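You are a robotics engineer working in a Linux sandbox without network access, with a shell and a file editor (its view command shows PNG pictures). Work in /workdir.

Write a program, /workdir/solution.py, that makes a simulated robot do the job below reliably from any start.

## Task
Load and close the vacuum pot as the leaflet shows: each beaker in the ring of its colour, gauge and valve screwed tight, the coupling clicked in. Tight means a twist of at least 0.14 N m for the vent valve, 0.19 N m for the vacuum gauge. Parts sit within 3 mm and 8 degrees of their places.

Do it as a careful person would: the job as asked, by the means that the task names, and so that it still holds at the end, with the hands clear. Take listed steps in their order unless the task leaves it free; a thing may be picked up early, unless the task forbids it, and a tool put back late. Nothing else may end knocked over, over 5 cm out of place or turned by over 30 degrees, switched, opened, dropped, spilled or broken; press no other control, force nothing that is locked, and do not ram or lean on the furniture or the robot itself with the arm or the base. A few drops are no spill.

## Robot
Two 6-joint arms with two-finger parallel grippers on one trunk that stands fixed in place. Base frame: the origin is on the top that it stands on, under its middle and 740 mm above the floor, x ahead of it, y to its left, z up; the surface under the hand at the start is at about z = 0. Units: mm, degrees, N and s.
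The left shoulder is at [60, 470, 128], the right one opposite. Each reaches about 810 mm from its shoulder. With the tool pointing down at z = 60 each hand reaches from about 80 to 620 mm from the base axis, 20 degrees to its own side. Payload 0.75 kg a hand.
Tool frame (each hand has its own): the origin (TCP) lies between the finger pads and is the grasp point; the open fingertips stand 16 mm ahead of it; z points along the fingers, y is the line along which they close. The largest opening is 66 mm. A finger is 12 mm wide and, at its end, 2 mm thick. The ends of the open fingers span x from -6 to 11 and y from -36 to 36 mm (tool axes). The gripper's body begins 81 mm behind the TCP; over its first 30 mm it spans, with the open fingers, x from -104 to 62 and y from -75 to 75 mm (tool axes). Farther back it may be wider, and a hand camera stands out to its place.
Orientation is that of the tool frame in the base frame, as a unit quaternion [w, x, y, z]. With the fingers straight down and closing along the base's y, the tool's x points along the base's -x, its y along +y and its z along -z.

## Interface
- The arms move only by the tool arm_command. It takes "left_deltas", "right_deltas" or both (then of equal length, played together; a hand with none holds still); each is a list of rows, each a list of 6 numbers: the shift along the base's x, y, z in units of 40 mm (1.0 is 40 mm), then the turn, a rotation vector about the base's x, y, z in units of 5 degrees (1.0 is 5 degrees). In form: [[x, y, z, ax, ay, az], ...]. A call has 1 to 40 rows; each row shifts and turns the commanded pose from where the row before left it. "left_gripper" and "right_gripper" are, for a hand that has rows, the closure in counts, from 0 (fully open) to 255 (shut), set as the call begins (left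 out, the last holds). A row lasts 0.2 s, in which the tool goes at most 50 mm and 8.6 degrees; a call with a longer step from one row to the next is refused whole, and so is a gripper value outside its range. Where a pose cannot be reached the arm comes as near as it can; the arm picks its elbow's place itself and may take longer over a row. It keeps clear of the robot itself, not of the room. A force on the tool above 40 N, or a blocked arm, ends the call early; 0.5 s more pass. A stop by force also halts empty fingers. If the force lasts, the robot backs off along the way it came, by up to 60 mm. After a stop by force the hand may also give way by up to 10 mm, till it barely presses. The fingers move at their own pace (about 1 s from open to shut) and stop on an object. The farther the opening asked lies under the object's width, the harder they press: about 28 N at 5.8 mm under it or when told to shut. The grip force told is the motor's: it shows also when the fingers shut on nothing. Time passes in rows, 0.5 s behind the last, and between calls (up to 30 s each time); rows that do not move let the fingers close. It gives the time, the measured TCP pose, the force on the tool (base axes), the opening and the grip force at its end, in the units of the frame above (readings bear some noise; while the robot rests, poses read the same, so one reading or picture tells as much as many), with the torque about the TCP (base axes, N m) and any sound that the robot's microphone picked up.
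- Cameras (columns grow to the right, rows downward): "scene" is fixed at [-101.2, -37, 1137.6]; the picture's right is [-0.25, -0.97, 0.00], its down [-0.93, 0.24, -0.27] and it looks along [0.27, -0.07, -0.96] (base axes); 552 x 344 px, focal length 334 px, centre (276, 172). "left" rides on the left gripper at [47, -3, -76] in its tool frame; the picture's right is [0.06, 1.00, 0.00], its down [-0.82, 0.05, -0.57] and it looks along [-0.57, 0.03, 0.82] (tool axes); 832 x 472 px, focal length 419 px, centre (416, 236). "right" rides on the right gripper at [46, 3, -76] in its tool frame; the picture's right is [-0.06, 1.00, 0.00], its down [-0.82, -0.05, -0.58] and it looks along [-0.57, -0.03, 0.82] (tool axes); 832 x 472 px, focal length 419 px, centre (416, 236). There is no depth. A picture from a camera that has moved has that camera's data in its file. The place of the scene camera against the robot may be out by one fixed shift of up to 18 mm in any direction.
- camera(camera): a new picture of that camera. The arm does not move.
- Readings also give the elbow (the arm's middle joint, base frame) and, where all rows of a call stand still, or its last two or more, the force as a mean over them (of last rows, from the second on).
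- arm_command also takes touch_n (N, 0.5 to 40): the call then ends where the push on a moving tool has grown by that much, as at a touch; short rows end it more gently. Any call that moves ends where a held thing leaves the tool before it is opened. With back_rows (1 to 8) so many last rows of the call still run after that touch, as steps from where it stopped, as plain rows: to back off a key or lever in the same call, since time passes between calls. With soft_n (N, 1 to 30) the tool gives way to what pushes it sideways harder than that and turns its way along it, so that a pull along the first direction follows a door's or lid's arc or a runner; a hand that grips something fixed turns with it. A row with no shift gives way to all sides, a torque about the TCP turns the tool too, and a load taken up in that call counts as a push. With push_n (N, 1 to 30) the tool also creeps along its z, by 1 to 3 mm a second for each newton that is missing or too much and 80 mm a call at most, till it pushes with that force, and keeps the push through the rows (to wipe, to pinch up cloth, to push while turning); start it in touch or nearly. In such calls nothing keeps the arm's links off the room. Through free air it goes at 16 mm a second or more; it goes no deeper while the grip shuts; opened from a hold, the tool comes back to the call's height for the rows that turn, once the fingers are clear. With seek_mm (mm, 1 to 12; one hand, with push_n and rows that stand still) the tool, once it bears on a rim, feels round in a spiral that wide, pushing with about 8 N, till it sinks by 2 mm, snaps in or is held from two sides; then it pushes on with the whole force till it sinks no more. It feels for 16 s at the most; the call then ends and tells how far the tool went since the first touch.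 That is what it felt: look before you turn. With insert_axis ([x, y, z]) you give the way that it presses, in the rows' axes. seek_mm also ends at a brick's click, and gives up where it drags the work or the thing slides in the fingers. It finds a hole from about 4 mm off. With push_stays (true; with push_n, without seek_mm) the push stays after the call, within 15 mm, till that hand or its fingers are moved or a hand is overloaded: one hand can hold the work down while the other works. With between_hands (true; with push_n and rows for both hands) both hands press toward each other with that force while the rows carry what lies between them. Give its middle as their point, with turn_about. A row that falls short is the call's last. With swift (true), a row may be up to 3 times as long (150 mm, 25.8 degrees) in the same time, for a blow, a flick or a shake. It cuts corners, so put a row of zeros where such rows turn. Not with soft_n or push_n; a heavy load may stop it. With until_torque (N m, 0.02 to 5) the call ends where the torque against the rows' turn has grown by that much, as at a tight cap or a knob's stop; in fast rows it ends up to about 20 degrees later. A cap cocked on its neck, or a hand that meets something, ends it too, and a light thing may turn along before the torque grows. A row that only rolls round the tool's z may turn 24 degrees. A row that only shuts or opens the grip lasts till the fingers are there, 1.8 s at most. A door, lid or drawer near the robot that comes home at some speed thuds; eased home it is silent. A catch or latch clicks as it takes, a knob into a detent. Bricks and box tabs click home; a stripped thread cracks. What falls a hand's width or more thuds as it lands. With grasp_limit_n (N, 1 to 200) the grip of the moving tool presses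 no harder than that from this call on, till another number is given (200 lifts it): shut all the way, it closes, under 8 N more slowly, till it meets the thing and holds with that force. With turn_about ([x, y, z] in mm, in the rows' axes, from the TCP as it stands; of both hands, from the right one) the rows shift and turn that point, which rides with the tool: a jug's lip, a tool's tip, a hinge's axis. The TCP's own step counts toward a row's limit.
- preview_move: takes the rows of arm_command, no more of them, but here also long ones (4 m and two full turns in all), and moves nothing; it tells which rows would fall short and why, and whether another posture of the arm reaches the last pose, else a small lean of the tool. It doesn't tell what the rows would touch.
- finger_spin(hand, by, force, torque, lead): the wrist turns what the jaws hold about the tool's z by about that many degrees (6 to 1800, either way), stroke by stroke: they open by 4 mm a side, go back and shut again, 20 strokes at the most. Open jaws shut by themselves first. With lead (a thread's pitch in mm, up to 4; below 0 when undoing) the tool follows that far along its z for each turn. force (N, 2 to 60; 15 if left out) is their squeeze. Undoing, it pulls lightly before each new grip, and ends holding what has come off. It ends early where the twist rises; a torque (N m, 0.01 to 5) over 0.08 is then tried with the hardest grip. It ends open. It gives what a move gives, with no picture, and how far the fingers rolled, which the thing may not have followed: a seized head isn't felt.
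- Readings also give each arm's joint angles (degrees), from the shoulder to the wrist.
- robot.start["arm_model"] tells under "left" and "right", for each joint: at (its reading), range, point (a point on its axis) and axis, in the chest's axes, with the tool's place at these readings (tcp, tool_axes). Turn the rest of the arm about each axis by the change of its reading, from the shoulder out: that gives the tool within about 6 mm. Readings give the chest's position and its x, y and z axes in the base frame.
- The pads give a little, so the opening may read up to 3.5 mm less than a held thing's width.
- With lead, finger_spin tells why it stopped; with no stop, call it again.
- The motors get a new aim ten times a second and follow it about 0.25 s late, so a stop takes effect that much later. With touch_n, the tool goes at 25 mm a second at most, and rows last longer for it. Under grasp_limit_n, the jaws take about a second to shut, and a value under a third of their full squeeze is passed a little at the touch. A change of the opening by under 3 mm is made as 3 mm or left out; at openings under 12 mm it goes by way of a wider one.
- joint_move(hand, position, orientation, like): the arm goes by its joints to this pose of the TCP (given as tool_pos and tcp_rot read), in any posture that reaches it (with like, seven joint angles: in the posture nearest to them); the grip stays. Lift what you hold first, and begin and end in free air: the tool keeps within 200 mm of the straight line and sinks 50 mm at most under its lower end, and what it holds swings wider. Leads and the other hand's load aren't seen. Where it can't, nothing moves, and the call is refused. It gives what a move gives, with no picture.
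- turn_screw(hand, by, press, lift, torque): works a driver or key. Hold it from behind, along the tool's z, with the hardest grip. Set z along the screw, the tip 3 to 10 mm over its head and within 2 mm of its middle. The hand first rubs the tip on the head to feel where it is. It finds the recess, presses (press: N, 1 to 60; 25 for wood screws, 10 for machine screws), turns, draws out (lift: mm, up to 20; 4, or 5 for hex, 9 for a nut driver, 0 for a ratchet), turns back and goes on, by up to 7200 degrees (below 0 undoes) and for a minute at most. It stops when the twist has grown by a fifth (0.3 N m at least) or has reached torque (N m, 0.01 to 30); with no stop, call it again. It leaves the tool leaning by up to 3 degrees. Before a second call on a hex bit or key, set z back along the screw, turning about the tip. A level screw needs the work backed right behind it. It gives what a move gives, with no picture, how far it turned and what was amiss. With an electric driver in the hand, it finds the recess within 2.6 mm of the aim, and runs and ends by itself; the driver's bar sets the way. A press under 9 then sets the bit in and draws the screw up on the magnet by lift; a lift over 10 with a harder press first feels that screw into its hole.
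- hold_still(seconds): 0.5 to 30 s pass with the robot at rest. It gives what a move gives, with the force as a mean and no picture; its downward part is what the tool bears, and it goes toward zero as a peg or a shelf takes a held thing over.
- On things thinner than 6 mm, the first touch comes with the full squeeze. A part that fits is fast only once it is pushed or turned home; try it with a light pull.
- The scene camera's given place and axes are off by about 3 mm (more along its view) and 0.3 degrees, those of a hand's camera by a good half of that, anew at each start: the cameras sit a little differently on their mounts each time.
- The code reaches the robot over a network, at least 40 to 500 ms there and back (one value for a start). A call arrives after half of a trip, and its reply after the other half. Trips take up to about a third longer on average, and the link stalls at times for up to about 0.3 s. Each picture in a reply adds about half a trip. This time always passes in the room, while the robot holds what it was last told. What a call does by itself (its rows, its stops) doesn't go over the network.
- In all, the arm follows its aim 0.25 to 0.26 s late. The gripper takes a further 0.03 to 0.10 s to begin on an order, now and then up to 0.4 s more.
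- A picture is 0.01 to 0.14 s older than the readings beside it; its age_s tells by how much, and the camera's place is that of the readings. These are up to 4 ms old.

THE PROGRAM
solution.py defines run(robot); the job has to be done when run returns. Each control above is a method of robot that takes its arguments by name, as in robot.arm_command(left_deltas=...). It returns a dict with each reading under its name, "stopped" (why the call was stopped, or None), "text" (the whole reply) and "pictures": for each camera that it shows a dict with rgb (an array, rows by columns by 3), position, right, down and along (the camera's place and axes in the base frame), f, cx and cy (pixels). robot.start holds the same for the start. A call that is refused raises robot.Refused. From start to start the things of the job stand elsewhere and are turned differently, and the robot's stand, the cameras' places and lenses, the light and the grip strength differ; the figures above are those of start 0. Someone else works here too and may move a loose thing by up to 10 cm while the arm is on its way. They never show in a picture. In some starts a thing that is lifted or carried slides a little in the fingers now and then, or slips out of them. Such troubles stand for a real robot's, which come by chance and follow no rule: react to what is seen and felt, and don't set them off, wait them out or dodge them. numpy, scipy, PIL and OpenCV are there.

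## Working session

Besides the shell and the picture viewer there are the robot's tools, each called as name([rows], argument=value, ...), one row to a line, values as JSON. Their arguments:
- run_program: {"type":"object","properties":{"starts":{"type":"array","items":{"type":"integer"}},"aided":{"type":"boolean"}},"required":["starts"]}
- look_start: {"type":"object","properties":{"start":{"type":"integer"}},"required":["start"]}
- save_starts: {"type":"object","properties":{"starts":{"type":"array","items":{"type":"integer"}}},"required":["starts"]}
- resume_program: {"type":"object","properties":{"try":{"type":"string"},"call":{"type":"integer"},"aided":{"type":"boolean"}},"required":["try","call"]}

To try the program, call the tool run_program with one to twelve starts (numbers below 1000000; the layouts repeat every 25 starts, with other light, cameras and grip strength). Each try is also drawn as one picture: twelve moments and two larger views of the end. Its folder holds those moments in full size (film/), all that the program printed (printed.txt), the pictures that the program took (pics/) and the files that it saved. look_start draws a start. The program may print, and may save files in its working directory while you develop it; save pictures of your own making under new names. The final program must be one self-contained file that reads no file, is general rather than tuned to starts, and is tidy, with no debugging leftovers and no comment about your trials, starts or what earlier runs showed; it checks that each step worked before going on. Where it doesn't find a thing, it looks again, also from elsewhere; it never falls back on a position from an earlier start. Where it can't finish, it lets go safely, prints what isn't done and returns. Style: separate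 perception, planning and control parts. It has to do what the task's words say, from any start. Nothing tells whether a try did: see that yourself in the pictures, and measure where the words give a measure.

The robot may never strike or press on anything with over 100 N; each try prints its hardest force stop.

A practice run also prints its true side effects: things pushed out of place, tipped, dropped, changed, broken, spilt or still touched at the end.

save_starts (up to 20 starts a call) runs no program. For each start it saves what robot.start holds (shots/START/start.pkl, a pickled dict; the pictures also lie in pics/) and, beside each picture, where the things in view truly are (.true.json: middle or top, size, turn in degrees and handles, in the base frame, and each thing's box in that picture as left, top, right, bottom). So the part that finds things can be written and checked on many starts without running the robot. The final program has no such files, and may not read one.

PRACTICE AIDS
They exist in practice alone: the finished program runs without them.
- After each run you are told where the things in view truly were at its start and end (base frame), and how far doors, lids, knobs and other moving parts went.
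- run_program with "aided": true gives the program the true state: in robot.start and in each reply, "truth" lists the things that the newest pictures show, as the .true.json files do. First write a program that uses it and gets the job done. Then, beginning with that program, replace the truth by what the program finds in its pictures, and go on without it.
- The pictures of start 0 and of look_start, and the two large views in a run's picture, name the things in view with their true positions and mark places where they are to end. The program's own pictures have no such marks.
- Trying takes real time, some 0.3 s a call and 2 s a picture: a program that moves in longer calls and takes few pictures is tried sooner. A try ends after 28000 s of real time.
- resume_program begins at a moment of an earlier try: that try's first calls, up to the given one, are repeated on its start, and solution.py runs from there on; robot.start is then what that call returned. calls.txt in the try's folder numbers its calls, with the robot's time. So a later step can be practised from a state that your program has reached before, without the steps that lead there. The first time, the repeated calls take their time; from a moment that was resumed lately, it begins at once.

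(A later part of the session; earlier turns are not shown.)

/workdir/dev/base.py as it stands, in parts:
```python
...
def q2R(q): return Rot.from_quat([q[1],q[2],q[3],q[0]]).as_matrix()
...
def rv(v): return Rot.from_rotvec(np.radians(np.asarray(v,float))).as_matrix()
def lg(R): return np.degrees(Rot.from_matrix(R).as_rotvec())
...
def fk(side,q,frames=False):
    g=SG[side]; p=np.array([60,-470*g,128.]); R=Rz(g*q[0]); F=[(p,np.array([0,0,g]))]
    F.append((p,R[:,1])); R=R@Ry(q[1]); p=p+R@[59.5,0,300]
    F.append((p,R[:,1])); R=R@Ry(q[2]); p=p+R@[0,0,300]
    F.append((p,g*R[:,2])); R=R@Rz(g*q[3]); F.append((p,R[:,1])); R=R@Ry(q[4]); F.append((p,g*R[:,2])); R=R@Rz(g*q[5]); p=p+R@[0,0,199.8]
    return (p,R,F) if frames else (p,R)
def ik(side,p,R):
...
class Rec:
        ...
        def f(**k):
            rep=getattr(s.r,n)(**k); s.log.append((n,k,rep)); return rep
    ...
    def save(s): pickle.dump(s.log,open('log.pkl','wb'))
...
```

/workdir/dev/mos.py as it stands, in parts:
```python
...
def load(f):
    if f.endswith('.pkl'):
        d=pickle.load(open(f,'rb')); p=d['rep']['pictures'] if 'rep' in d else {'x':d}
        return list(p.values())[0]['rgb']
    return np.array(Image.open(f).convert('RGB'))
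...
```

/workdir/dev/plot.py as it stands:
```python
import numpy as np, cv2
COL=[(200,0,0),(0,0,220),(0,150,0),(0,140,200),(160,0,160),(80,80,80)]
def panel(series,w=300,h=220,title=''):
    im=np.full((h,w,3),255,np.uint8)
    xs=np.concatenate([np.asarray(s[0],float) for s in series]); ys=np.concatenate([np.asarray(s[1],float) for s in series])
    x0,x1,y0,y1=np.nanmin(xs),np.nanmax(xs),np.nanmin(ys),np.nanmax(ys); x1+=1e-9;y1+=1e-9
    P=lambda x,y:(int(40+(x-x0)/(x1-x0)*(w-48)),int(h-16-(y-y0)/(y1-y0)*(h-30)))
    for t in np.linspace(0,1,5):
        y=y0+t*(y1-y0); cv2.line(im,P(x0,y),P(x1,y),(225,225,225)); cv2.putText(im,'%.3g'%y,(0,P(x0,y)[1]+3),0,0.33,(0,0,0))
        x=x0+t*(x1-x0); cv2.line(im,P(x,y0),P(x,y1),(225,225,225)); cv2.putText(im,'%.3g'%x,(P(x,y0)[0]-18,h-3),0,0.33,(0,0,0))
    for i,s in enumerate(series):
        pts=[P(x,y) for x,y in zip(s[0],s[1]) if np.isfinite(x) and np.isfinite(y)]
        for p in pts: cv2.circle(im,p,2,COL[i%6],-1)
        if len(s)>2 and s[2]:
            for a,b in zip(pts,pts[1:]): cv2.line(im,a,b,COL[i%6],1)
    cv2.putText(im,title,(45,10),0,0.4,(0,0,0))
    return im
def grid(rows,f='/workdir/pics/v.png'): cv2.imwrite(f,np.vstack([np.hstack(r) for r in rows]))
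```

View /workdir/pics/v.png

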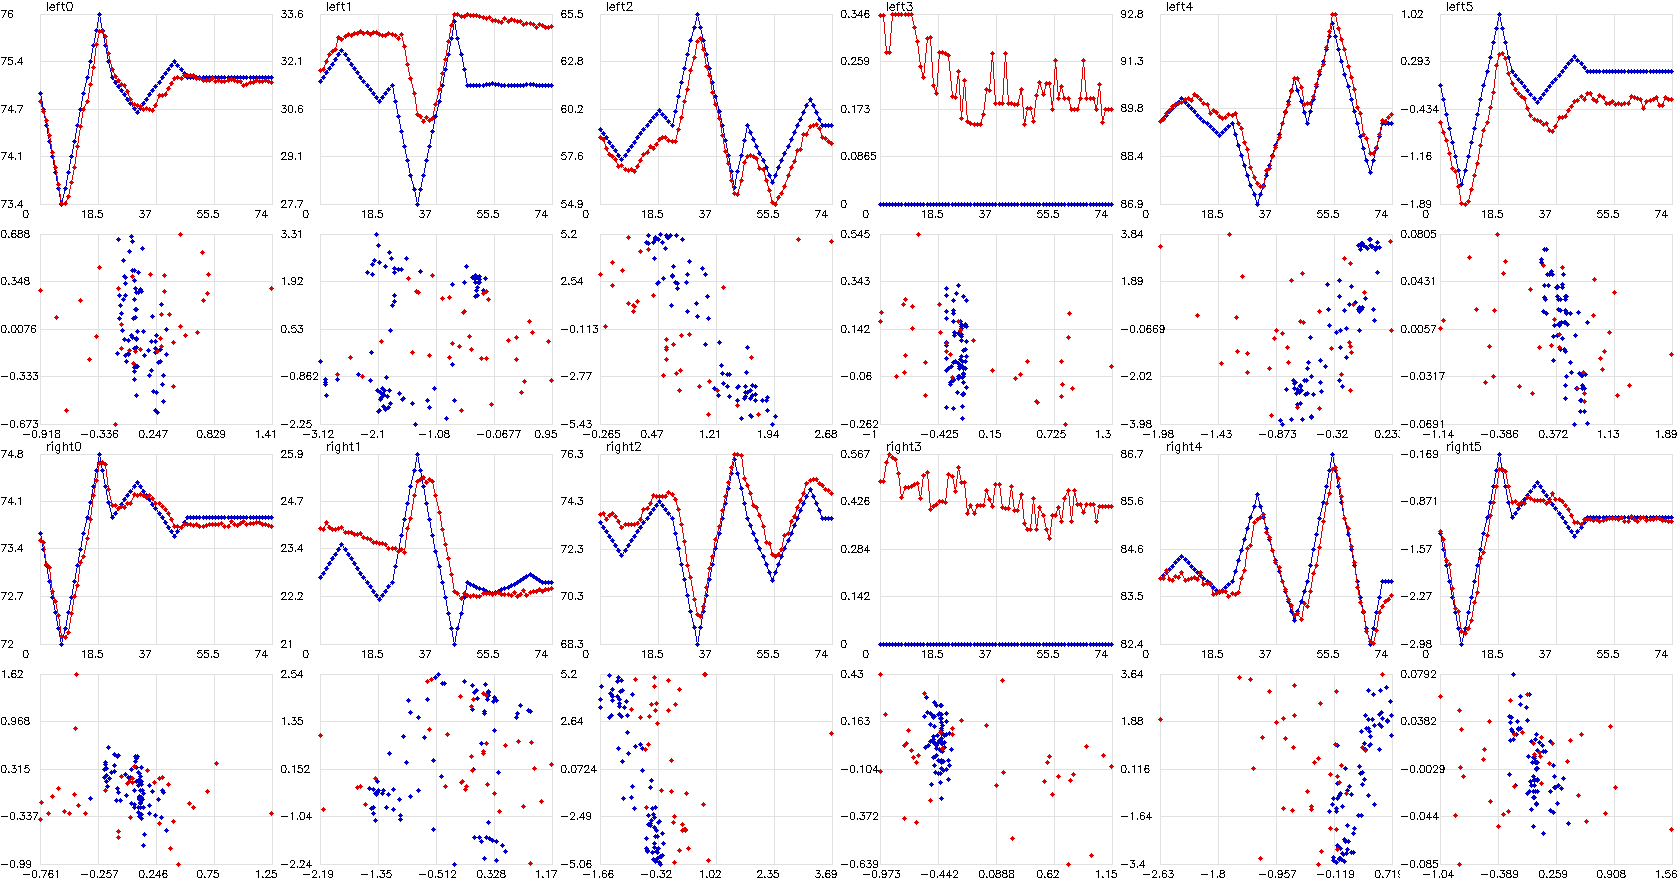

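```bash
cd /workdir
cat > dev/vis.py <<'EOF'
import sys; sys.path.insert(0,'/workdir/dev')
from base import *
import cv2
def shots(f):
    log=pickle.load(open(f,'rb')); out=[]; last=log[0][2]; tgt=None; qs={}
    for n,k,rep in log:
        if n=='note' and 'target' in k: tgt=k['target']
        if 'left_tool_pos' in rep: prev=last; last=rep
        if n=='camera' and k['camera']!='scene':
            s=k['camera']; p=rep['pictures'][s]
            out.append(dict(side=s,rgb=p['rgb'],C=np.array(p['position']),Rc=orth(np.array([p['right'],p['down'],p['along']]).T),f=p['f'],rep=last,prev=prev,tgt=tgt,truth=rep.get('truth'),p=np.array(last[s+'_tool_pos']),R=q2R(last[s+'_tcp_rot'])))
    return out
def orth(M): u,_,v=np.linalg.svd(M); return u@v
def proj(X,C,Rc,f=418.7,cx=415.5,cy=235.5):
    Y=(X-C)@Rc; return np.c_[cx+f*Y[:,0]/Y[:,2],cy+f*Y[:,1]/Y[:,2]],Y[:,2]
def circ(x,y,z,r,n=90):
    a=np.linspace(0,2*np.pi,n,endpoint=False); return np.c_[x+r*np.cos(a),y+r*np.sin(a),np.full(n,z)]
def draw(im,X,C,Rc,col=(0,255,0),sc=1):
    u,d=proj(X,C,Rc)
    for (a,b),z in zip((u+0.5)*sc-0.5,d):
        if z>10 and abs(a)<5000 and abs(b)<5000: cv2.circle(im,(int(a*16),int(b*16)),12,col,-1,cv2.LINE_AA,4)
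def mosaic(ims,cols,f='/workdir/pics/v.png',sc=1,rot=True):
    ims=[cv2.resize(i[::-1,::-1] if rot else i,None,fx=sc,fy=sc,interpolation=cv2.INTER_AREA) for i in ims]
    while len(ims)%cols: ims.append(np.zeros_like(ims[0]))
    cv2.imwrite(f,np.vstack([np.hstack(ims[i:i+cols]) for i in range(0,len(ims),cols)])[:,:,::-1])
EOF
cat > dev/an2.py <<'EOF'
from vis import *
S=shots('runs/005_start12/log.pkl')
for s in S[::8]: print(s['side'],np.round(s['R'].T@(s['C']-s['p']),2),np.round(lg(s['R'].T@s['Rc']),2))
X=np.vstack([circ(180,-20,68,93),circ(180,-20,74,78),circ(200,-275,20,92),circ(35,-265,57,23,30),circ(35,-190,57,13,20),circ(35,-340,63,4,8),circ(72,187,12,75.5),circ(72,187,66,7,12),circ(210,305,32,93),circ(210,305,52,8,12)]+[circ(200+a,-275+b,60,18,24) for a in(-36,36) for b in (-36,36)])
ims=[]
for i in [0,3,10,13,18,22,29,33,38,42,48,52]:
    s=S[i]; im=s['rgb'].copy(); draw(im,X,s['C'],s['Rc']); ims.append(im)
mosaic(ims,3,sc=0.7)
EOF
python3 dev/an2.py
```

```text
right [ 46.58   2.86 -76.5 ] [-26.6  -28.58  90.33]
right [ 46.83   3.25 -76.27] [-26.9  -28.71  90.21]
right [ 46.6    2.91 -76.51] [-26.76 -28.67  90.25]
right [ 46.22   2.55 -76.5 ] [-26.84 -28.37  90.41]
left [ 46.62  -1.83 -76.21] [-28.15 -26.67  83.71]
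left [ 45.54  -2.26 -76.64] [-27.91 -26.64  83.71]
left [ 47.01  -1.83 -76.41] [-28.13 -26.53  83.76]
left [ 47.27  -2.19 -76.16] [-28.24 -26.58  83.75]
```

View /workdir/pics/v.png

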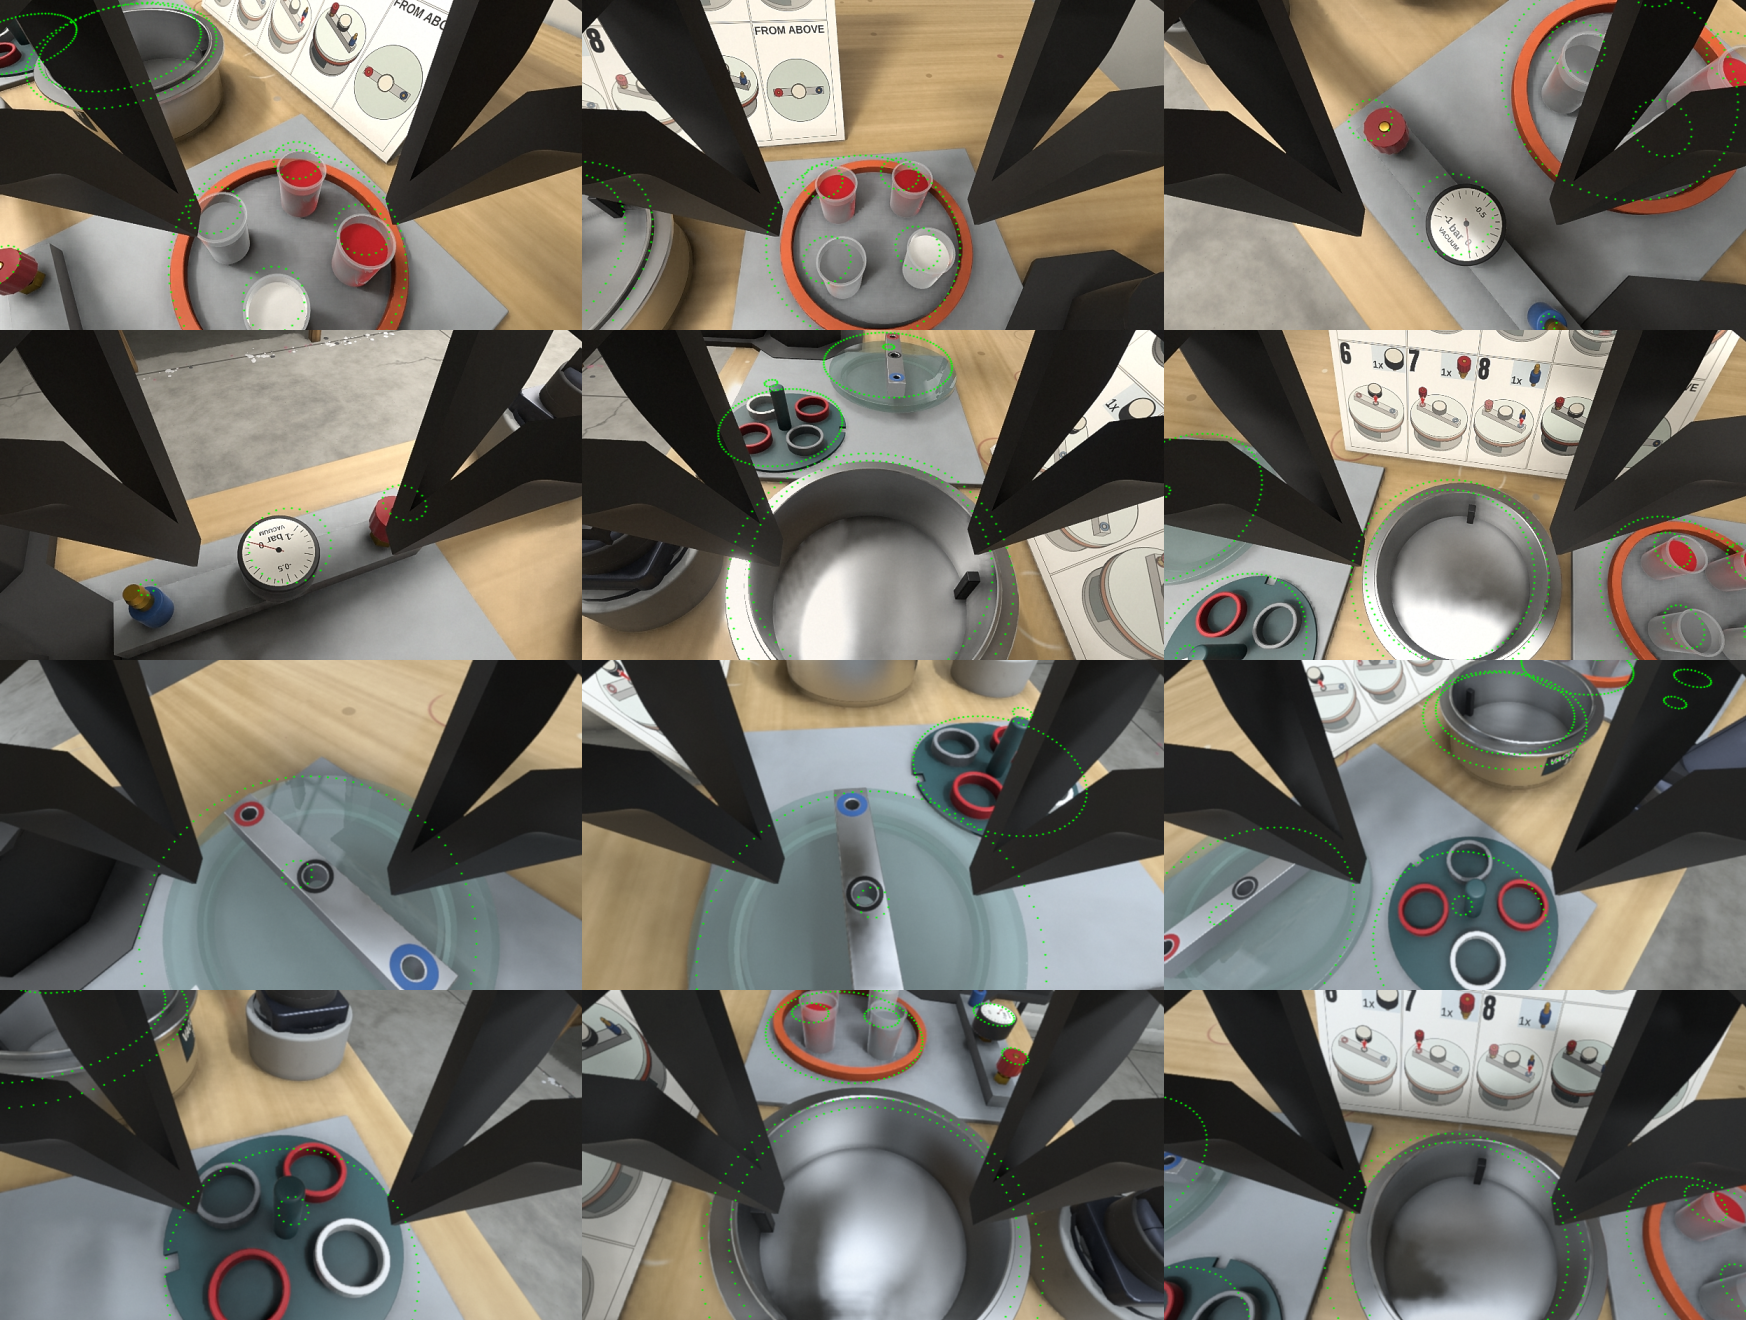

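```bash
cd /workdir; cat > dev/an3.py <<'EOF'
from vis import *
S=shots('runs/005_start12/log.pkl')
ims=[]
for side in ('left','right'):
    A=np.array([s['rgb'] for s in S if s['side']==side]).astype(np.float32)
    m=np.percentile(A.mean(3),70,axis=0)
    ims.append(np.repeat(np.clip(m*2,0,255).astype(np.uint8)[...,None],3,2))
    np.save(f'dev/mask_{side}.npy',cv2.dilate((cv2.morphologyEx((m<62).astype(np.uint8),cv2.MORPH_OPEN,np.ones((5,5)))),np.ones((11,11))))
    ims[-1][np.load(f'dev/mask_{side}.npy')>0,0]=120
mosaic(ims,2,rot=False)
EOF
python3 dev/an3.py
```

```text
(no output)
```

View /workdir/pics/v.png

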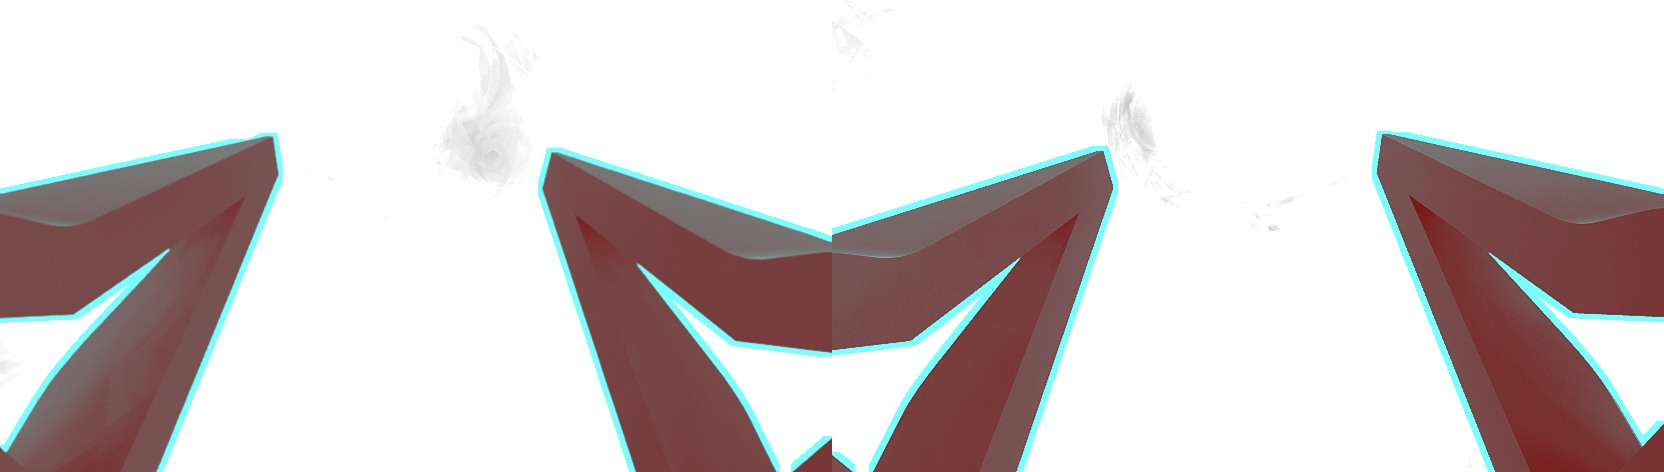

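```bash
cd /workdir; cat > dev/ba.py <<'EOF'
from vis import *
MASK={s:np.load(f'/workdir/dev/mask_{s}.npy')>0 for s in ('left','right')}
def C_(x,y,z,r,n=None):
    n=n or int(max(16,min(160,r*2.2)))
    a=np.linspace(0,2*np.pi,n,endpoint=False)
    return np.c_[x+r*np.cos(a),y+r*np.sin(a),np.full(n,z)],np.c_[-np.sin(a),np.cos(a),0*a]
def L_(a,b,st=4):
    a=np.array(a,float);b=np.array(b,float);n=max(3,int(np.linalg.norm(b-a)/st)); t=(np.arange(n)+.5)/n
    return a+t[:,None]*(b-a),np.tile((b-a)/np.linalg.norm(b-a),(n,1))
def rect(x,y,z,hx,hy,st=5):
    c=[(x-hx,y-hy,z),(x+hx,y-hy,z),(x+hx,y+hy,z),(x-hx,y+hy,z)]
    r=[L_(c[i],c[(i+1)%4],st) for i in range(4)]
    return np.vstack([a for a,b in r]),np.vstack([b for a,b in r])
def hidden(X,C,solids):
    # solids: (x,y,rin,rout,z0,z1)
    h=np.zeros(len(X),bool); D=C-X
    for x,y,ri,ro,z0,z1 in solids:
        t0=np.maximum((z0+.3-X[:,2])/D[:,2],0); t1=(z1-.3-X[:,2])/D[:,2]
        P=X[:,:2]-[x,y]; d=D[:,:2]
        tm=np.clip(-(P*d).sum(1)/((d*d).sum(1)+1e-9),t0,np.maximum(t0,t1))
        r=lambda t:np.linalg.norm(P+t[:,None]*d,axis=1)
        h|=(t1>t0)&(r(tm)<ro-.2)&(np.maximum(r(t0),r(t1))>ri+.2)
    return h
def prep(s):
    im=np.sqrt(s['rgb'].astype(np.float32)+8)
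    im=cv2.GaussianBlur(im,(0,0),0.7)
    s['gx']=cv2.Sobel(im,cv2.CV_32F,1,0,ksize=3)/8; s['gy']=cv2.Sobel(im,cv2.CV_32F,0,1,ksize=3)/8
def samp(im,u): 
    sh=u.shape[:-1]; u=u.reshape(-1,2).astype(np.float32); n=len(u); m=-(-n//1000)*1000
    U=np.zeros((m,2),np.float32);U[:n]=u
    r=cv2.remap(im,U.reshape(-1,1000,2),None,cv2.INTER_LINEAR)
    return r.reshape(m,-1)[:n].reshape(sh+(-1,))
def vispts(s,X,T,C,Rc):
    u,d=proj(X,C,Rc); u2,_=proj(X+0.05*T,C,Rc); t=u2-u; t/=np.linalg.norm(t,axis=1)[:,None]+1e-12
    ok=(d>20)&(u[:,0]>3)&(u[:,0]<828)&(u[:,1]>3)&(u[:,1]<468)
    ii=np.where(ok)[0]; ok[ii]=~MASK[s['side']][u[ii,1].astype(int),u[ii,0].astype(int)]
    return u,np.c_[t[:,1],-t[:,0]],ok
def resp(s,u,n):
    gx=samp(s['gx'],u); gy=samp(s['gy'],u)
    a=np.linalg.norm(gx*n[...,:1]+gy*n[...,1:],axis=-1); b=np.linalg.norm(gx*n[...,1:]-gy*n[...,:1],axis=-1)
    return a,b
def coarse(s,X,T,C,Rc,W=48,st=2):
    u,n,ok=vispts(s,X,T,C,Rc); 
    gx,gy=s['gx'],s['gy']; maps=[]
    for k in range(12):
        a=k*np.pi/12; A=np.linalg.norm(gx*np.cos(a)+gy*np.sin(a),axis=2); B=np.linalg.norm(gx*np.sin(a)-gy*np.cos(a),axis=2)
        m=np.clip(A-2*B,0,0.5); m[MASK[s['side']]]=0; maps.append(cv2.GaussianBlur(cv2.dilate(m,np.ones((3,3))),(0,0),1.5))
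    maps=np.array(maps); best=(-1,)
    g=np.arange(-W,W+1,st)
    for a in g:
      Rs=[Rc@rv([np.degrees(a/418.7),np.degrees(b/418.7),0]) for b in g]
      for R in Rs:
        v,_=proj(X[ok],C,R); v=np.round(v).astype(int); k=np.round(np.arctan2(n[ok,1],n[ok,0])/np.pi*12).astype(int)%12
        i=(v[:,0]>=0)&(v[:,0]<832)&(v[:,1]>=0)&(v[:,1]<472)
        sc=maps[k[i],v[i,1],v[i,0]].sum()
        if sc>best[0]: best=(sc,R)
    return best[1]
def measure(s,X,T,C,Rc,W):
    u,n,ok=vispts(s,X,T,C,Rc); u=u[ok];n=n[ok]
    t=np.arange(-W,W+.01,.5); a,b=resp(s,u[:,None]+t[None,:,None]*n[:,None],n[:,None])
    g=a*(a>1.5*b); pk=np.zeros_like(g); pk[:,1:-1]=np.minimum(g[:,1:-1],0.6)*((a[:,1:-1]>=a[:,2:])&(a[:,1:-1]>a[:,:-2]))
    k=np.clip(np.argmax(pk*np.exp(-.5*(t/(W*.6))**2),1),1,len(t)-2); i=np.arange(len(u))
    y0,y1,y2=a[i,k-1],a[i,k],a[i,k+1]; off=t[k]+.25*(y0-y2)/np.minimum(y0-2*y1+y2,-1e-6)
    good=pk[i,k]>0.08; idx=np.where(ok)[0][good]
    return idx,(u+off[:,None]*n)[good],n[good],np.minimum(pk[i,k][good]/.3,1)
def fitpose(s,X,T,C,Rc,sol,Ws=(12,9,6,4,3,2.5),C0=None,R0=None,sp=8,sr=3):
    C0=C if C0 is None else C0; R0=Rc if R0 is None else R0
    for W in Ws:
        v=~hidden(X,C,sol); Xv=X[v]; idx,m,n,w=measure(s,Xv,T[v],C,Rc,W); P=Xv[idx]
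        for it in range(4):
            r=((proj(P,C,Rc)[0]-m)*n).sum(1); J=[]
            for k in range(6):
                e=np.eye(6)[k]*.01; J.append((((proj(P,C+e[:3],rv(e[3:])@Rc)[0]-m)*n).sum(1)-r)/.01)
            J=np.array(J).T; sg=W/5; ww=w/(1+(r/sg)**2)/sg**2/4
            Pr=np.diag([1/sp**2]*3+[1/sr**2]*3); x=np.r_[C-C0,lg(Rc@R0.T)]
            H=J.T@(J*ww[:,None])+Pr; d=-np.linalg.solve(H,J.T@(ww*r)+Pr@x)
            C=C+d[:3]; Rc=rv(d[3:])@Rc
    return C,Rc,H,(np.mean(np.abs(r)<0.7),len(r),np.median(np.abs(r)))
def stack(cs): return np.vstack([c[0] for c in cs]),np.vstack([c[1] for c in cs])
def profile(S,x,y,rs,zs,sol=(),dmax=400):
    acc=np.zeros((len(zs),len(rs))); cnt=np.zeros_like(acc)+1e-9
    a=np.linspace(0,2*np.pi,48,endpoint=False)
    Z,Rr,A=np.meshgrid(zs,rs,a,indexing='ij'); X=np.c_[x+(Rr*np.cos(A)).ravel(),y+(Rr*np.sin(A)).ravel(),Z.ravel()]; T=np.c_[-np.sin(A).ravel(),np.cos(A).ravel(),0*A.ravel()]
    for s in S:
        if np.linalg.norm(s['Ct']-[x,y,np.mean(zs)])>dmax: continue
        u,n,ok=vispts(s,X,T,s['Ct'],s['Rt'])
        if not ok.any(): continue
        ok&=~hidden(X,s['Ct'],sol); v=np.zeros(len(X))
        if not ok.any(): continue
        p,q=resp(s,u[ok],n[ok]); v[ok]=np.sqrt(np.clip(p-q,0,1))
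        acc+=v.reshape(Z.shape).sum(2); cnt+=ok.reshape(Z.shape).sum(2)
    return acc/(cnt+20)
def showprof(m,rs,zs,px=8,title=''):
    k=px*(rs[1]-rs[0]); im=cv2.resize(((m/m.max())**2*255).astype(np.uint8)[::-1],None,fx=k,fy=k,interpolation=cv2.INTER_LINEAR); im=cv2.applyColorMap(im,cv2.COLORMAP_INFERNO)
    for r in np.arange(np.ceil(rs[0]/5)*5,rs[-1],5): cv2.putText(im,'%d'%r,(int((r-rs[0])*px),im.shape[0]-2),0,.35,(255,255,255))
    for z in np.arange(np.ceil(zs[0]/5)*5,zs[-1],5): cv2.putText(im,'%d'%z,(0,int((zs[-1]-z)*px)+4),0,.35,(255,255,255))
    mx=cv2.dilate(m,np.ones((7,7))); pk=sorted([(round(m[i,j],2),round(float(rs[j]),2),round(float(zs[i]),2)) for i,j in zip(*np.where((m==mx)&(m>.45*m.max())))],reverse=True)[:12]
    print(title,[tuple(float(x) for x in p) for p in pk])
    return im
def tile(ims,f='/workdir/pics/v.png'):
    h=max(i.shape[0] for i in ims); cv2.imwrite(f,np.hstack([np.pad(i,((0,h-i.shape[0]),(0,6),(0,0))) for i in ims]))
EOF
cat > dev/an4.py <<'EOF'
from ba import *
S=shots('runs/005_start12/log.pkl')
cs=[rect(150,255,8,160,150),rect(150,-275,8,160,130),C_(200,-275,20,92),C_(200,-275,20,80),C_(35,-265,57,23),C_(35,-190,57,12.5),C_(72,187,12,75.5),C_(72,187,66,7),C_(210,305,52,8),C_(180,-20,66,93),C_(180,-20,74,78)]+[C_(200+a,-275+b,60,18) for a in(-36,36) for b in (-36,36)]
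cs+=[C_(72+a,187+b,22,19) for a in(-30,30) for b in (-30,30)]+[C_(210,305+b,52,8) for b in(-62,62)]+[rect(210,305,52,10,72)]
X,T=stack(cs)
sol=[(180,-20,77,80,0,74),(180,-20,77,93,62,66),(72,187,0,7,8,66),(60,470,0,110,0,80),(60,-470,0,110,0,80)]
ims=[]
for i,s in enumerate(S):
    prep(s); v=~hidden(X,s['C'],sol)
    R=coarse(s,X[v],T[v],s['C'],s['Rc'],st=3)
    C,R,H,q=fitpose(s,X,T,s['C'],R,sol); s['Ct']=C; s['Rt']=R; s['H']=H
    print(i,s['side'],np.round(C-s['C'],1),np.round(lg(R@s['Rc'].T),1),np.round(q,2))
    im=s['rgb'].copy(); draw(im,X[v],C,R); ims.append(im)
pickle.dump([(s['Ct'],s['Rt'],s['H']) for s in S],open('dev/poses12.pkl','wb'))
mosaic([ims[i] for i in [0,3,10,13,18,22,29,33,38,42,48,52]],3,sc=0.7)
EOF
time python3 dev/an4.py
```

```text
0 right [-4.5  3.4  1.4] [ 0.4 -2.   1.2] [  0.64 557.     0.47]
1 right [-1.2  3.1  3.1] [-0.  -1.6  1.3] [  0.62 505.     0.46]
2 right [-7.1  4.6 -0.2] [ 0.5 -2.4  1.1] [  0.56 411.     0.58]
3 right [-5.   5.1  0.7] [ 0.9 -1.6  1.4] [  0.61 477.     0.45]
4 right [-2.3  2.3  3.8] [ 0.2 -1.7  1.1] [  0.68 700.     0.49]
5 right [-0.4  1.4  0.9] [ 0.8 -1.3  1.2] [  0.49 741.     0.74]
6 right [-3.8  0.7 -1.9] [ 1.3 -2.1  1.6] [  0.51 432.     0.67]
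7 right [-4.2  3.3  2.2] [ 0.2 -2.   1.1] [  0.7  719.     0.42]
8 right [-6.1  5.9  0.4] [ 0.5 -2.3  1. ] [  0.66 443.     0.44]
9 right [-4.2  5.2  1. ] [ 0.6 -1.8  1.3] [  0.63 405.     0.46]
10 right [-4.4  5.4 -0.2] [ 1.2 -0.8  1.3] [  0.68 305.     0.34]
11 right [-3.1  1.9  1. ] [ 2.2 -0.6  1.3] [  0.49 521.     0.74]
12 right [1.3 6.5 3.8] [ 0.9 -0.3  1.6] [  0.86 114.     0.26]
13 right [-2.8  4.3  1.3] [ 1.7 -0.5  1.4] [  0.91 108.     0.22]
14 right [-5.7  4.7  1.5] [1.5 0.4 1.9] [  0.91 117.     0.14]
15 right [2.1 4.6 1. ] [1.3 1.5 1.3] [  0.59 184.     0.47]
16 right [-5.9  5.4 -2. ] [ 1.8 -1.1  1.4] [  0.66 549.     0.48]
17 right [-1.2  5.3 -1.2] [ 0.6 -0.8  0.8] [  0.61 487.     0.48]
18 right [-4.5  3.7 -1.9] [ 1.2 -1.5  1.1] [  0.48 666.     0.78]
19 right [-3.2  6.4 -0.9] [ 0.8 -0.7  1.2] [  0.74 311.     0.39]
20 right [-3.2  3.1 -0.9] [ 0.8 -1.1  0.5] [  0.64 650.     0.53]
21 right [-7.1  4.1 -3.1] [ 1.3 -2.   1.1] [  0.66 363.     0.42]
22 right [-5.4  5.  -3.1] [ 1.1 -1.3  0.4] [  0.64 664.     0.54]
23 right [-5.1  2.6 -2.3] [ 1.3 -1.4  0.8] [  0.63 829.     0.49]
24 right [-2.7  4.1 -0.6] [ 0.8 -1.1  0.9] [  0.64 506.     0.45]
25 right [-3.3  3.5 -0.3] [ 1.  -1.4  1.2] [  0.66 539.     0.4 ]
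26 right [-7.   7.1 -4. ] [ 0.5 -1.6  1.5] [  0.6  366.     0.48]
27 right [ 1.5  5.7 -0.5] [0.8 0.4 0.8] [  0.7  243.     0.34]
28 right [-6.  8. -3.] [ 0.5 -1.6  0.5] [  0.7  489.     0.38]
29 left [ 3.3  0.7 -3.8] [2.2 2.  2.8] [  0.61 114.     0.33]
30 left [0.5 2.9 3.6] [0.7 2.4 2.4] [  0.59 477.     0.49]
31 left [-2.6  9.  -1.8] [-1.2  0.2  1.7] [  0.57 148.     0.5 ]
32 left [0.  3.1 0.9] [0.2 2.2 2.4] [  0.69 201.     0.33]
33 left [2.2 3.4 1.8] [0.5 2.8 2.3] [  0.58 292.     0.5 ]
34 left [-0.2  4.2  0.7] [0.8 2.  2.5] [  0.66 148.     0.37]
35 left [2.7 4.3 1.1] [0.3 2.8 2.3] [  0.62 420.     0.5 ]
36 left [2.5 4.3 1.9] [0.4 2.6 2.3] [  0.75 117.     0.28]
37 left [0.1 3.8 1.7] [0.5 2.3 1.4] [  0.59 308.     0.51]
38 left [5.7 5.5 5.8] [2.5 2.3 2. ] [  0.55 674.     0.6 ]
39 left [8.5 3.9 2.5] [ 2.2  2.4 -0.2] [  0.63 300.     0.46]
40 left [4.5 5.8 5.2] [2.1 2.6 2. ] [  0.6  413.     0.44]
41 left [ 6.6 10.1  1.4] [1.5 1.9 1.9] [  0.44 446.     0.79]
42 left [-0.5 -4.9  7.7] [5.2 0.2 0.7] [  0.5  246.     0.72]
43 left [4.5 5.6 2.9] [2.1 2.3 2. ] [  0.67 352.     0.4 ]
44 left [5.1 5.8 7.8] [2.  2.  1.8] [  0.61 400.     0.5 ]
45 left [7.8 4.6 0.8] [ 1.8  2.5 -0.2] [  0.64 291.     0.37]
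46 left [-2.7 -0.5  6.2] [ 2.9 -0.3 -0.6] [  0.52 265.     0.63]
47 left [1.3 5.9 0.5] [1.3 1.  1.6] [  0.52 617.     0.67]
48 left [ 3.3  0.6 -2.4] [ 0.  -0.   0.3] [  0.42 396.     0.87]
49 left [ 5.2  5.4 -2.2] [0.8 1.4 1.6] [  0.54 355.     0.63]
50 left [ 5.3  4.8 -0.4] [1.4 2.  2. ] [  0.55 617.     0.56]
51 left [  7.6   6.6 -13.6] [-0.4  2.2  0.8] [  0.4  581.     0.91]
52 left [7.2 7.6 3.5] [1.6 3.  1.3] [  0.61 330.     0.5 ]
53 left [2.8 5.  3.2] [2.  1.6 1.5] [  0.56 405.     0.59]
54 left [4.  2.3 4.5] [0.7 0.5 0.3] [  0.45 537.     0.8 ]
55 left [3.5 0.8 2.9] [ 1.7  1.  -1.9] [  0.59 410.     0.49]
56 left [2.7 5.3 0.7] [1.2 1.5 2.1] [  0.51 374.     0.68]
real	0m20.941s
user	0m19.688s
sys	0m1.423s
```

View /workdir/pics/v.png

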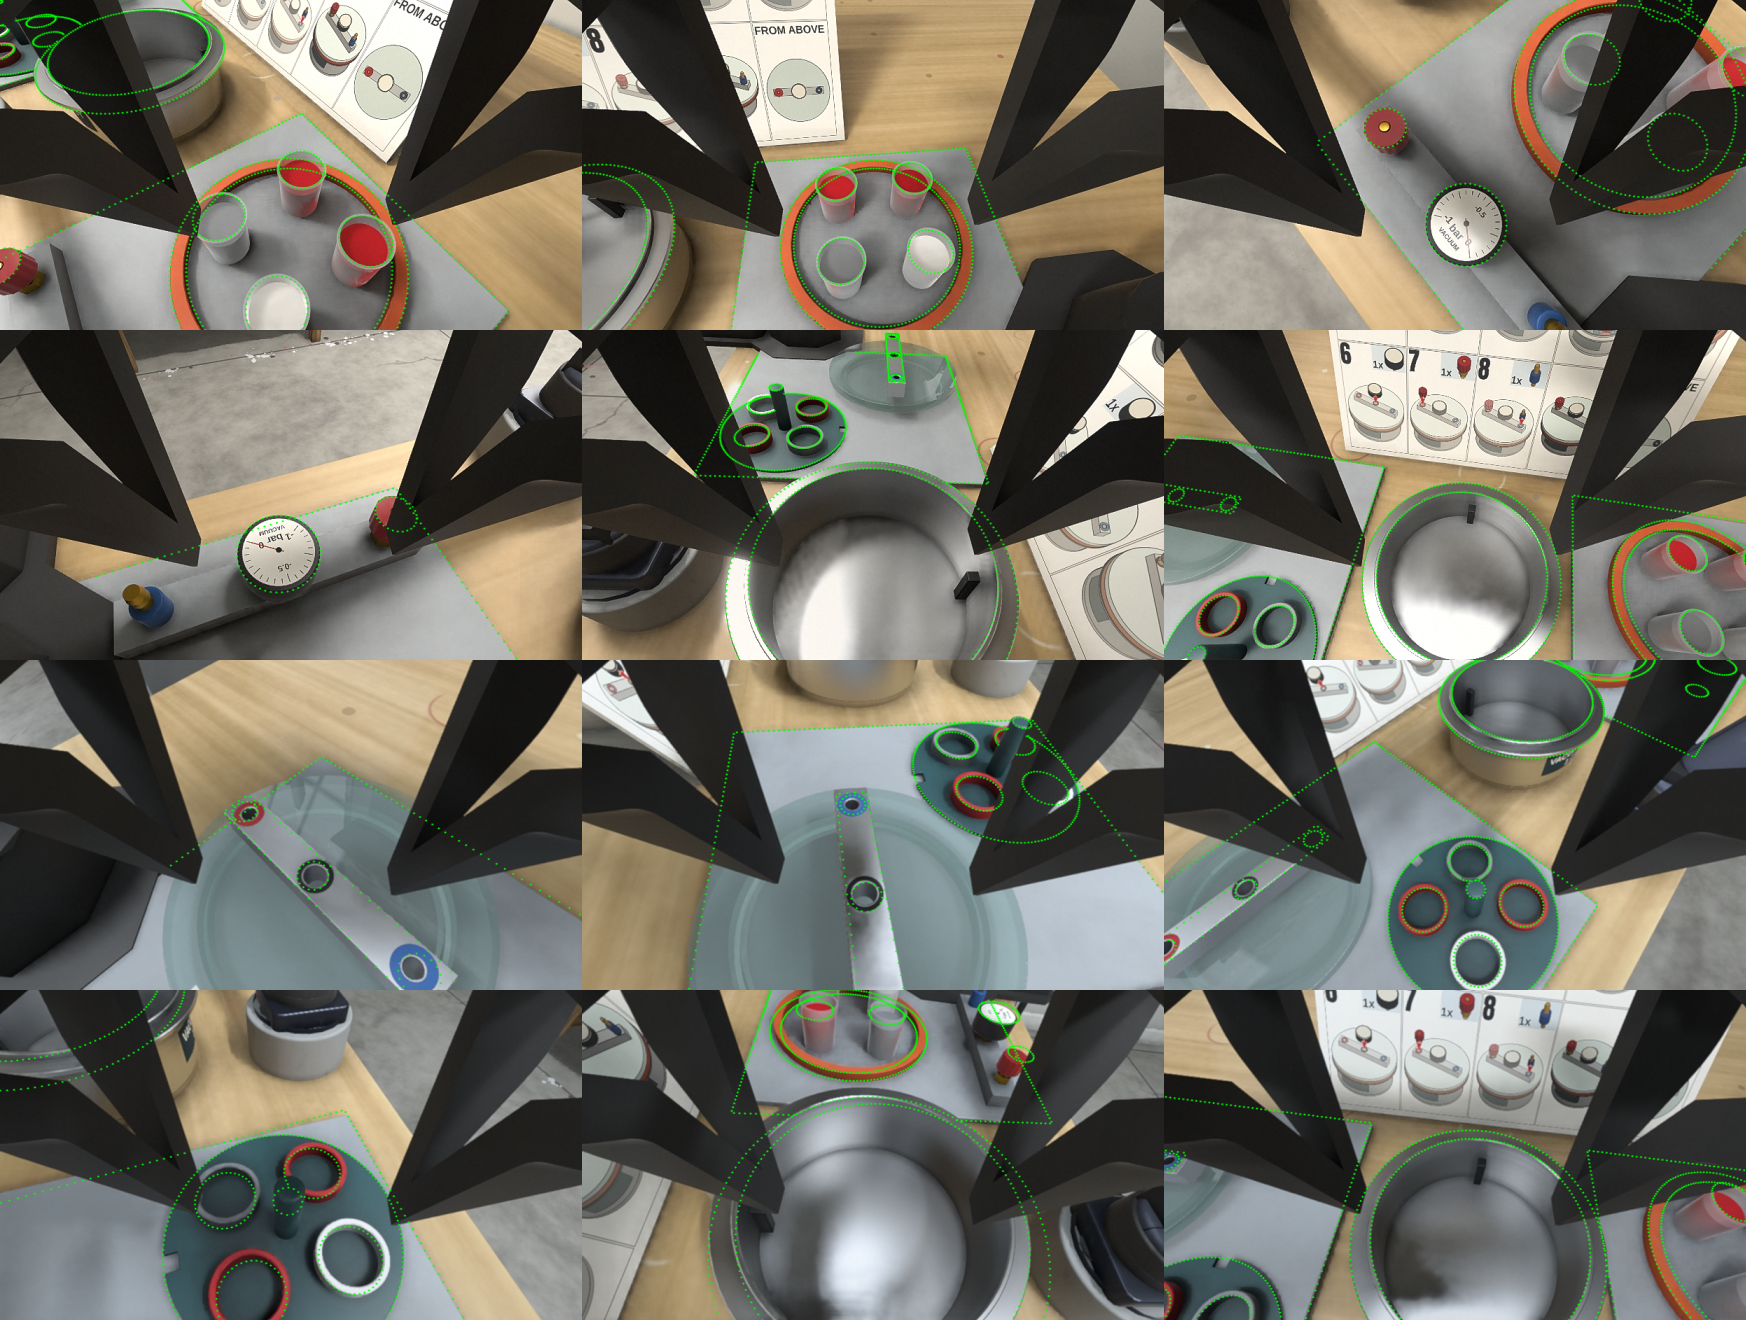

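```bash
cd /workdir; cat >> dev/ba.py <<'EOF'
from scipy.optimize import least_squares
def gtau(side,q,load=0):
    p,R,F=fk(side,q,True); o=[f[0] for f in F]
    ms=[(1,.79,o[1]+.75*(o[2]-o[1])),(2,.74,o[2]+.63*(o[3]-o[2])),(5,.8,o[3]+R@[15,0,85]),(5,load,p)]
    return np.array([sum(np.cross((c-F[j][0])/1000,[0,0,-9.81*m])@F[j][1] for k,m,c in ms if k>=j) for j in range(6)])
def nomMount(S,side):
    ss=[s for s in S if s['side']==side]
    return np.mean([s['R'].T@(s['C']-s['p']) for s in ss],0),orth(np.mean([s['R'].T@s['Rc'] for s in ss],0))
def setq(S):
    for side in('left','right'):
        if not any(s['side']==side for s in S): continue
        t,M=nomMount(S,side)
        for s in S:
            if s['side']==side:
                s['mt'],s['mR']=t,M; R=s['Rc']@M.T; s['q']=ik(side,s['C']-R@t,R); s['tau']=gtau(side,s['q'])
def model(x,s):
    q=s['q']+x[:6]+x[12:18]*s['tau']+x[18:24]*np.tanh(s['tau']/.05)
    p,R=fk(s['side'],q); return p+R@(s['mt']+x[6:9]),R@rv(x[9:12])@s['mR']
def fitkin(ss,sig):
    sig=np.array(sig,float)
    Ls=[np.linalg.cholesky(np.linalg.inv(np.linalg.inv(s['H'])*4+np.diag([.3**2]*3+[.05**2]*3))).T for s in ss]
    def res(x,raw=False):
        out=[]
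        for s,L in zip(ss,Ls):
            C,R=model(x*sig,s); e=np.r_[C-s['Ct'],lg(R@s['Rt'].T)]
            if raw: out.append(e); continue
            e=L@e; n=np.linalg.norm(e); out.append(e*np.sqrt(9*np.log1p(n*n/9))/(n+1e-9))
        return np.array(out) if raw else np.r_[np.concatenate(out),x]
    r=least_squares(res,np.zeros(len(sig)))
    return r.x*sig,res(r.x,True),r.cost,np.sqrt(np.diag(np.linalg.inv(r.jac.T@r.jac)))*sig
EOF
cat > dev/an5.py <<'EOF'
from ba import *
S=shots('runs/005_start12/log.pkl'); setq(S)
for s,(C,R,H) in zip(S,pickle.load(open('dev/poses12.pkl','rb'))): s['Ct'],s['Rt'],s['H']=C,R,H; prep(s)
cs=[rect(150,255,8,160,150),rect(150,-275,8,160,130),C_(200,-275,20,92),C_(35,-265,57,23),C_(72,187,12,75.5),C_(180,-20,66,93),C_(180,-20,74,78)]+[C_(200+a,-275+b,60,18) for a in(-36,36) for b in (-36,36)]
X,T=stack(cs)
sol=[(180,-20,77,80,0,74),(180,-20,77,93,62,66),(72,187,0,7,8,66),(60,470,0,110,0,80),(60,-470,0,110,0,80)]
for it in range(2):
  for side in('right','left'):
    ss=[s for s in S if s['side']==side]
    x,e,c,sd=fitkin(ss,[2]*6+[1.5]*3+[.2]*3+[0,.3,.3,2,2,2]+[0,0,0,.5,.5,.5]); print(side,c,np.round(x,2),np.round(np.median(np.abs(e),0),2))
    for s in ss:
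        C,R=model(x,s); s['Ct'],s['Rt'],s['H'],q=fitpose(s,X,T,C,R,sol,Ws=(5,4,3,2.5),sp=1.5,sr=.4)
pickle.dump([(s['Ct'],s['Rt'],s['H']) for s in S],open('dev/poses12.pkl','wb'))
ims=[]
for t,x,y,rs,zs in [('pot',180,-20,(70,98),(0,80)),('ring',200,-275,(74,98),(0,26)),('beaker',236,-239,(8,24),(4,66)),('carrier',72,187,(68,82),(2,22)),('post',72,187,(3,14),(6,70)),('lid',210,305,(62,98),(2,45))]:
    rs=np.arange(*rs,.5); zs=np.arange(*zs,.5); ims.append(showprof(profile(S,x,y,rs,zs),rs,zs,10,t))
tile(ims)
EOF
time python3 dev/an5.py
```

```text
right 229.71285764981502 [ 0.89  0.05 -1.44 -0.87 -1.01 -0.15  1.53  2.22  0.38  0.09 -0.18 -0.03 -0.    0.05  0.27  1.22  0.84 -0.31  0.    0.    0.   -0.16 -0.02 -0.39] [1.88 0.81 0.67 0.19 0.32 0.11]
left 346.4155200117517 [-1.    0.51 -0.6   1.44  2.44  0.78  1.14  2.77 -0.34 -0.   -0.16 -0.05  0.   -0.02 -0.01 -0.45 -1.63  0.25  0.    0.   -0.   -0.05  0.23  0.3 ] [2.58 1.87 2.44 0.37 0.44 0.29]
right 160.83051312987294 [ 0.92  0.21 -1.53 -0.91 -1.   -0.15  1.71  2.45  0.22  0.12 -0.21 -0.04 -0.    0.04  0.28  1.08  0.33 -0.05 -0.    0.   -0.   -0.13  0.04 -0.08] [1.04 0.4  0.61 0.13 0.18 0.08]
left 153.79375985848088 [-1.05  0.43 -1.19  1.47  2.51  0.83  1.65  2.65 -0.23  0.09 -0.21 -0.05  0.   -0.01  0.16 -0.29 -1.82  0.13 -0.    0.   -0.    0.02  0.23  0.15] [0.66 0.84 0.79 0.15 0.19 0.12]
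pot [(0.85, 78.0, 74.0), (0.76, 92.5, 68.0), (0.54, 78.5, 6.5), (0.45, 79.5, 0.0), (0.38, 84.0, 78.0)]
ring [(0.85, 92.0, 20.0), (0.79, 82.0, 20.0), (0.63, 81.5, 11.0), (0.59, 79.5, 15.0), (0.52, 87.0, 1.5), (0.51, 91.0, 7.0), (0.44, 87.0, 12.5)]
beaker [(0.83, 17.5, 60.5), (0.69, 17.5, 48.5), (0.56, 15.0, 52.5)]
carrier [(0.83, 75.5, 12.5)]
post [(0.66, 7.0, 66.0), (0.5, 8.0, 13.5), (0.35, 4.5, 6.5), (0.3, 8.0, 57.5)]
lid [(0.43, 93.0, 33.0), (0.3, 93.0, 23.0), (0.3, 77.5, 11.0), (0.3, 75.5, 7.5), (0.27, 84.0, 44.0), (0.27, 79.5, 6.0), (0.27, 79.5, 2.0), (0.26, 91.0, 27.5), (0.25, 77.0, 23.0), (0.25, 71.0, 22.0), (0.23, 74.0, 28.5), (0.22, 84.5, 2.0)]
real	0m13.867s
user	0m18.441s
sys	0m0.711s
```

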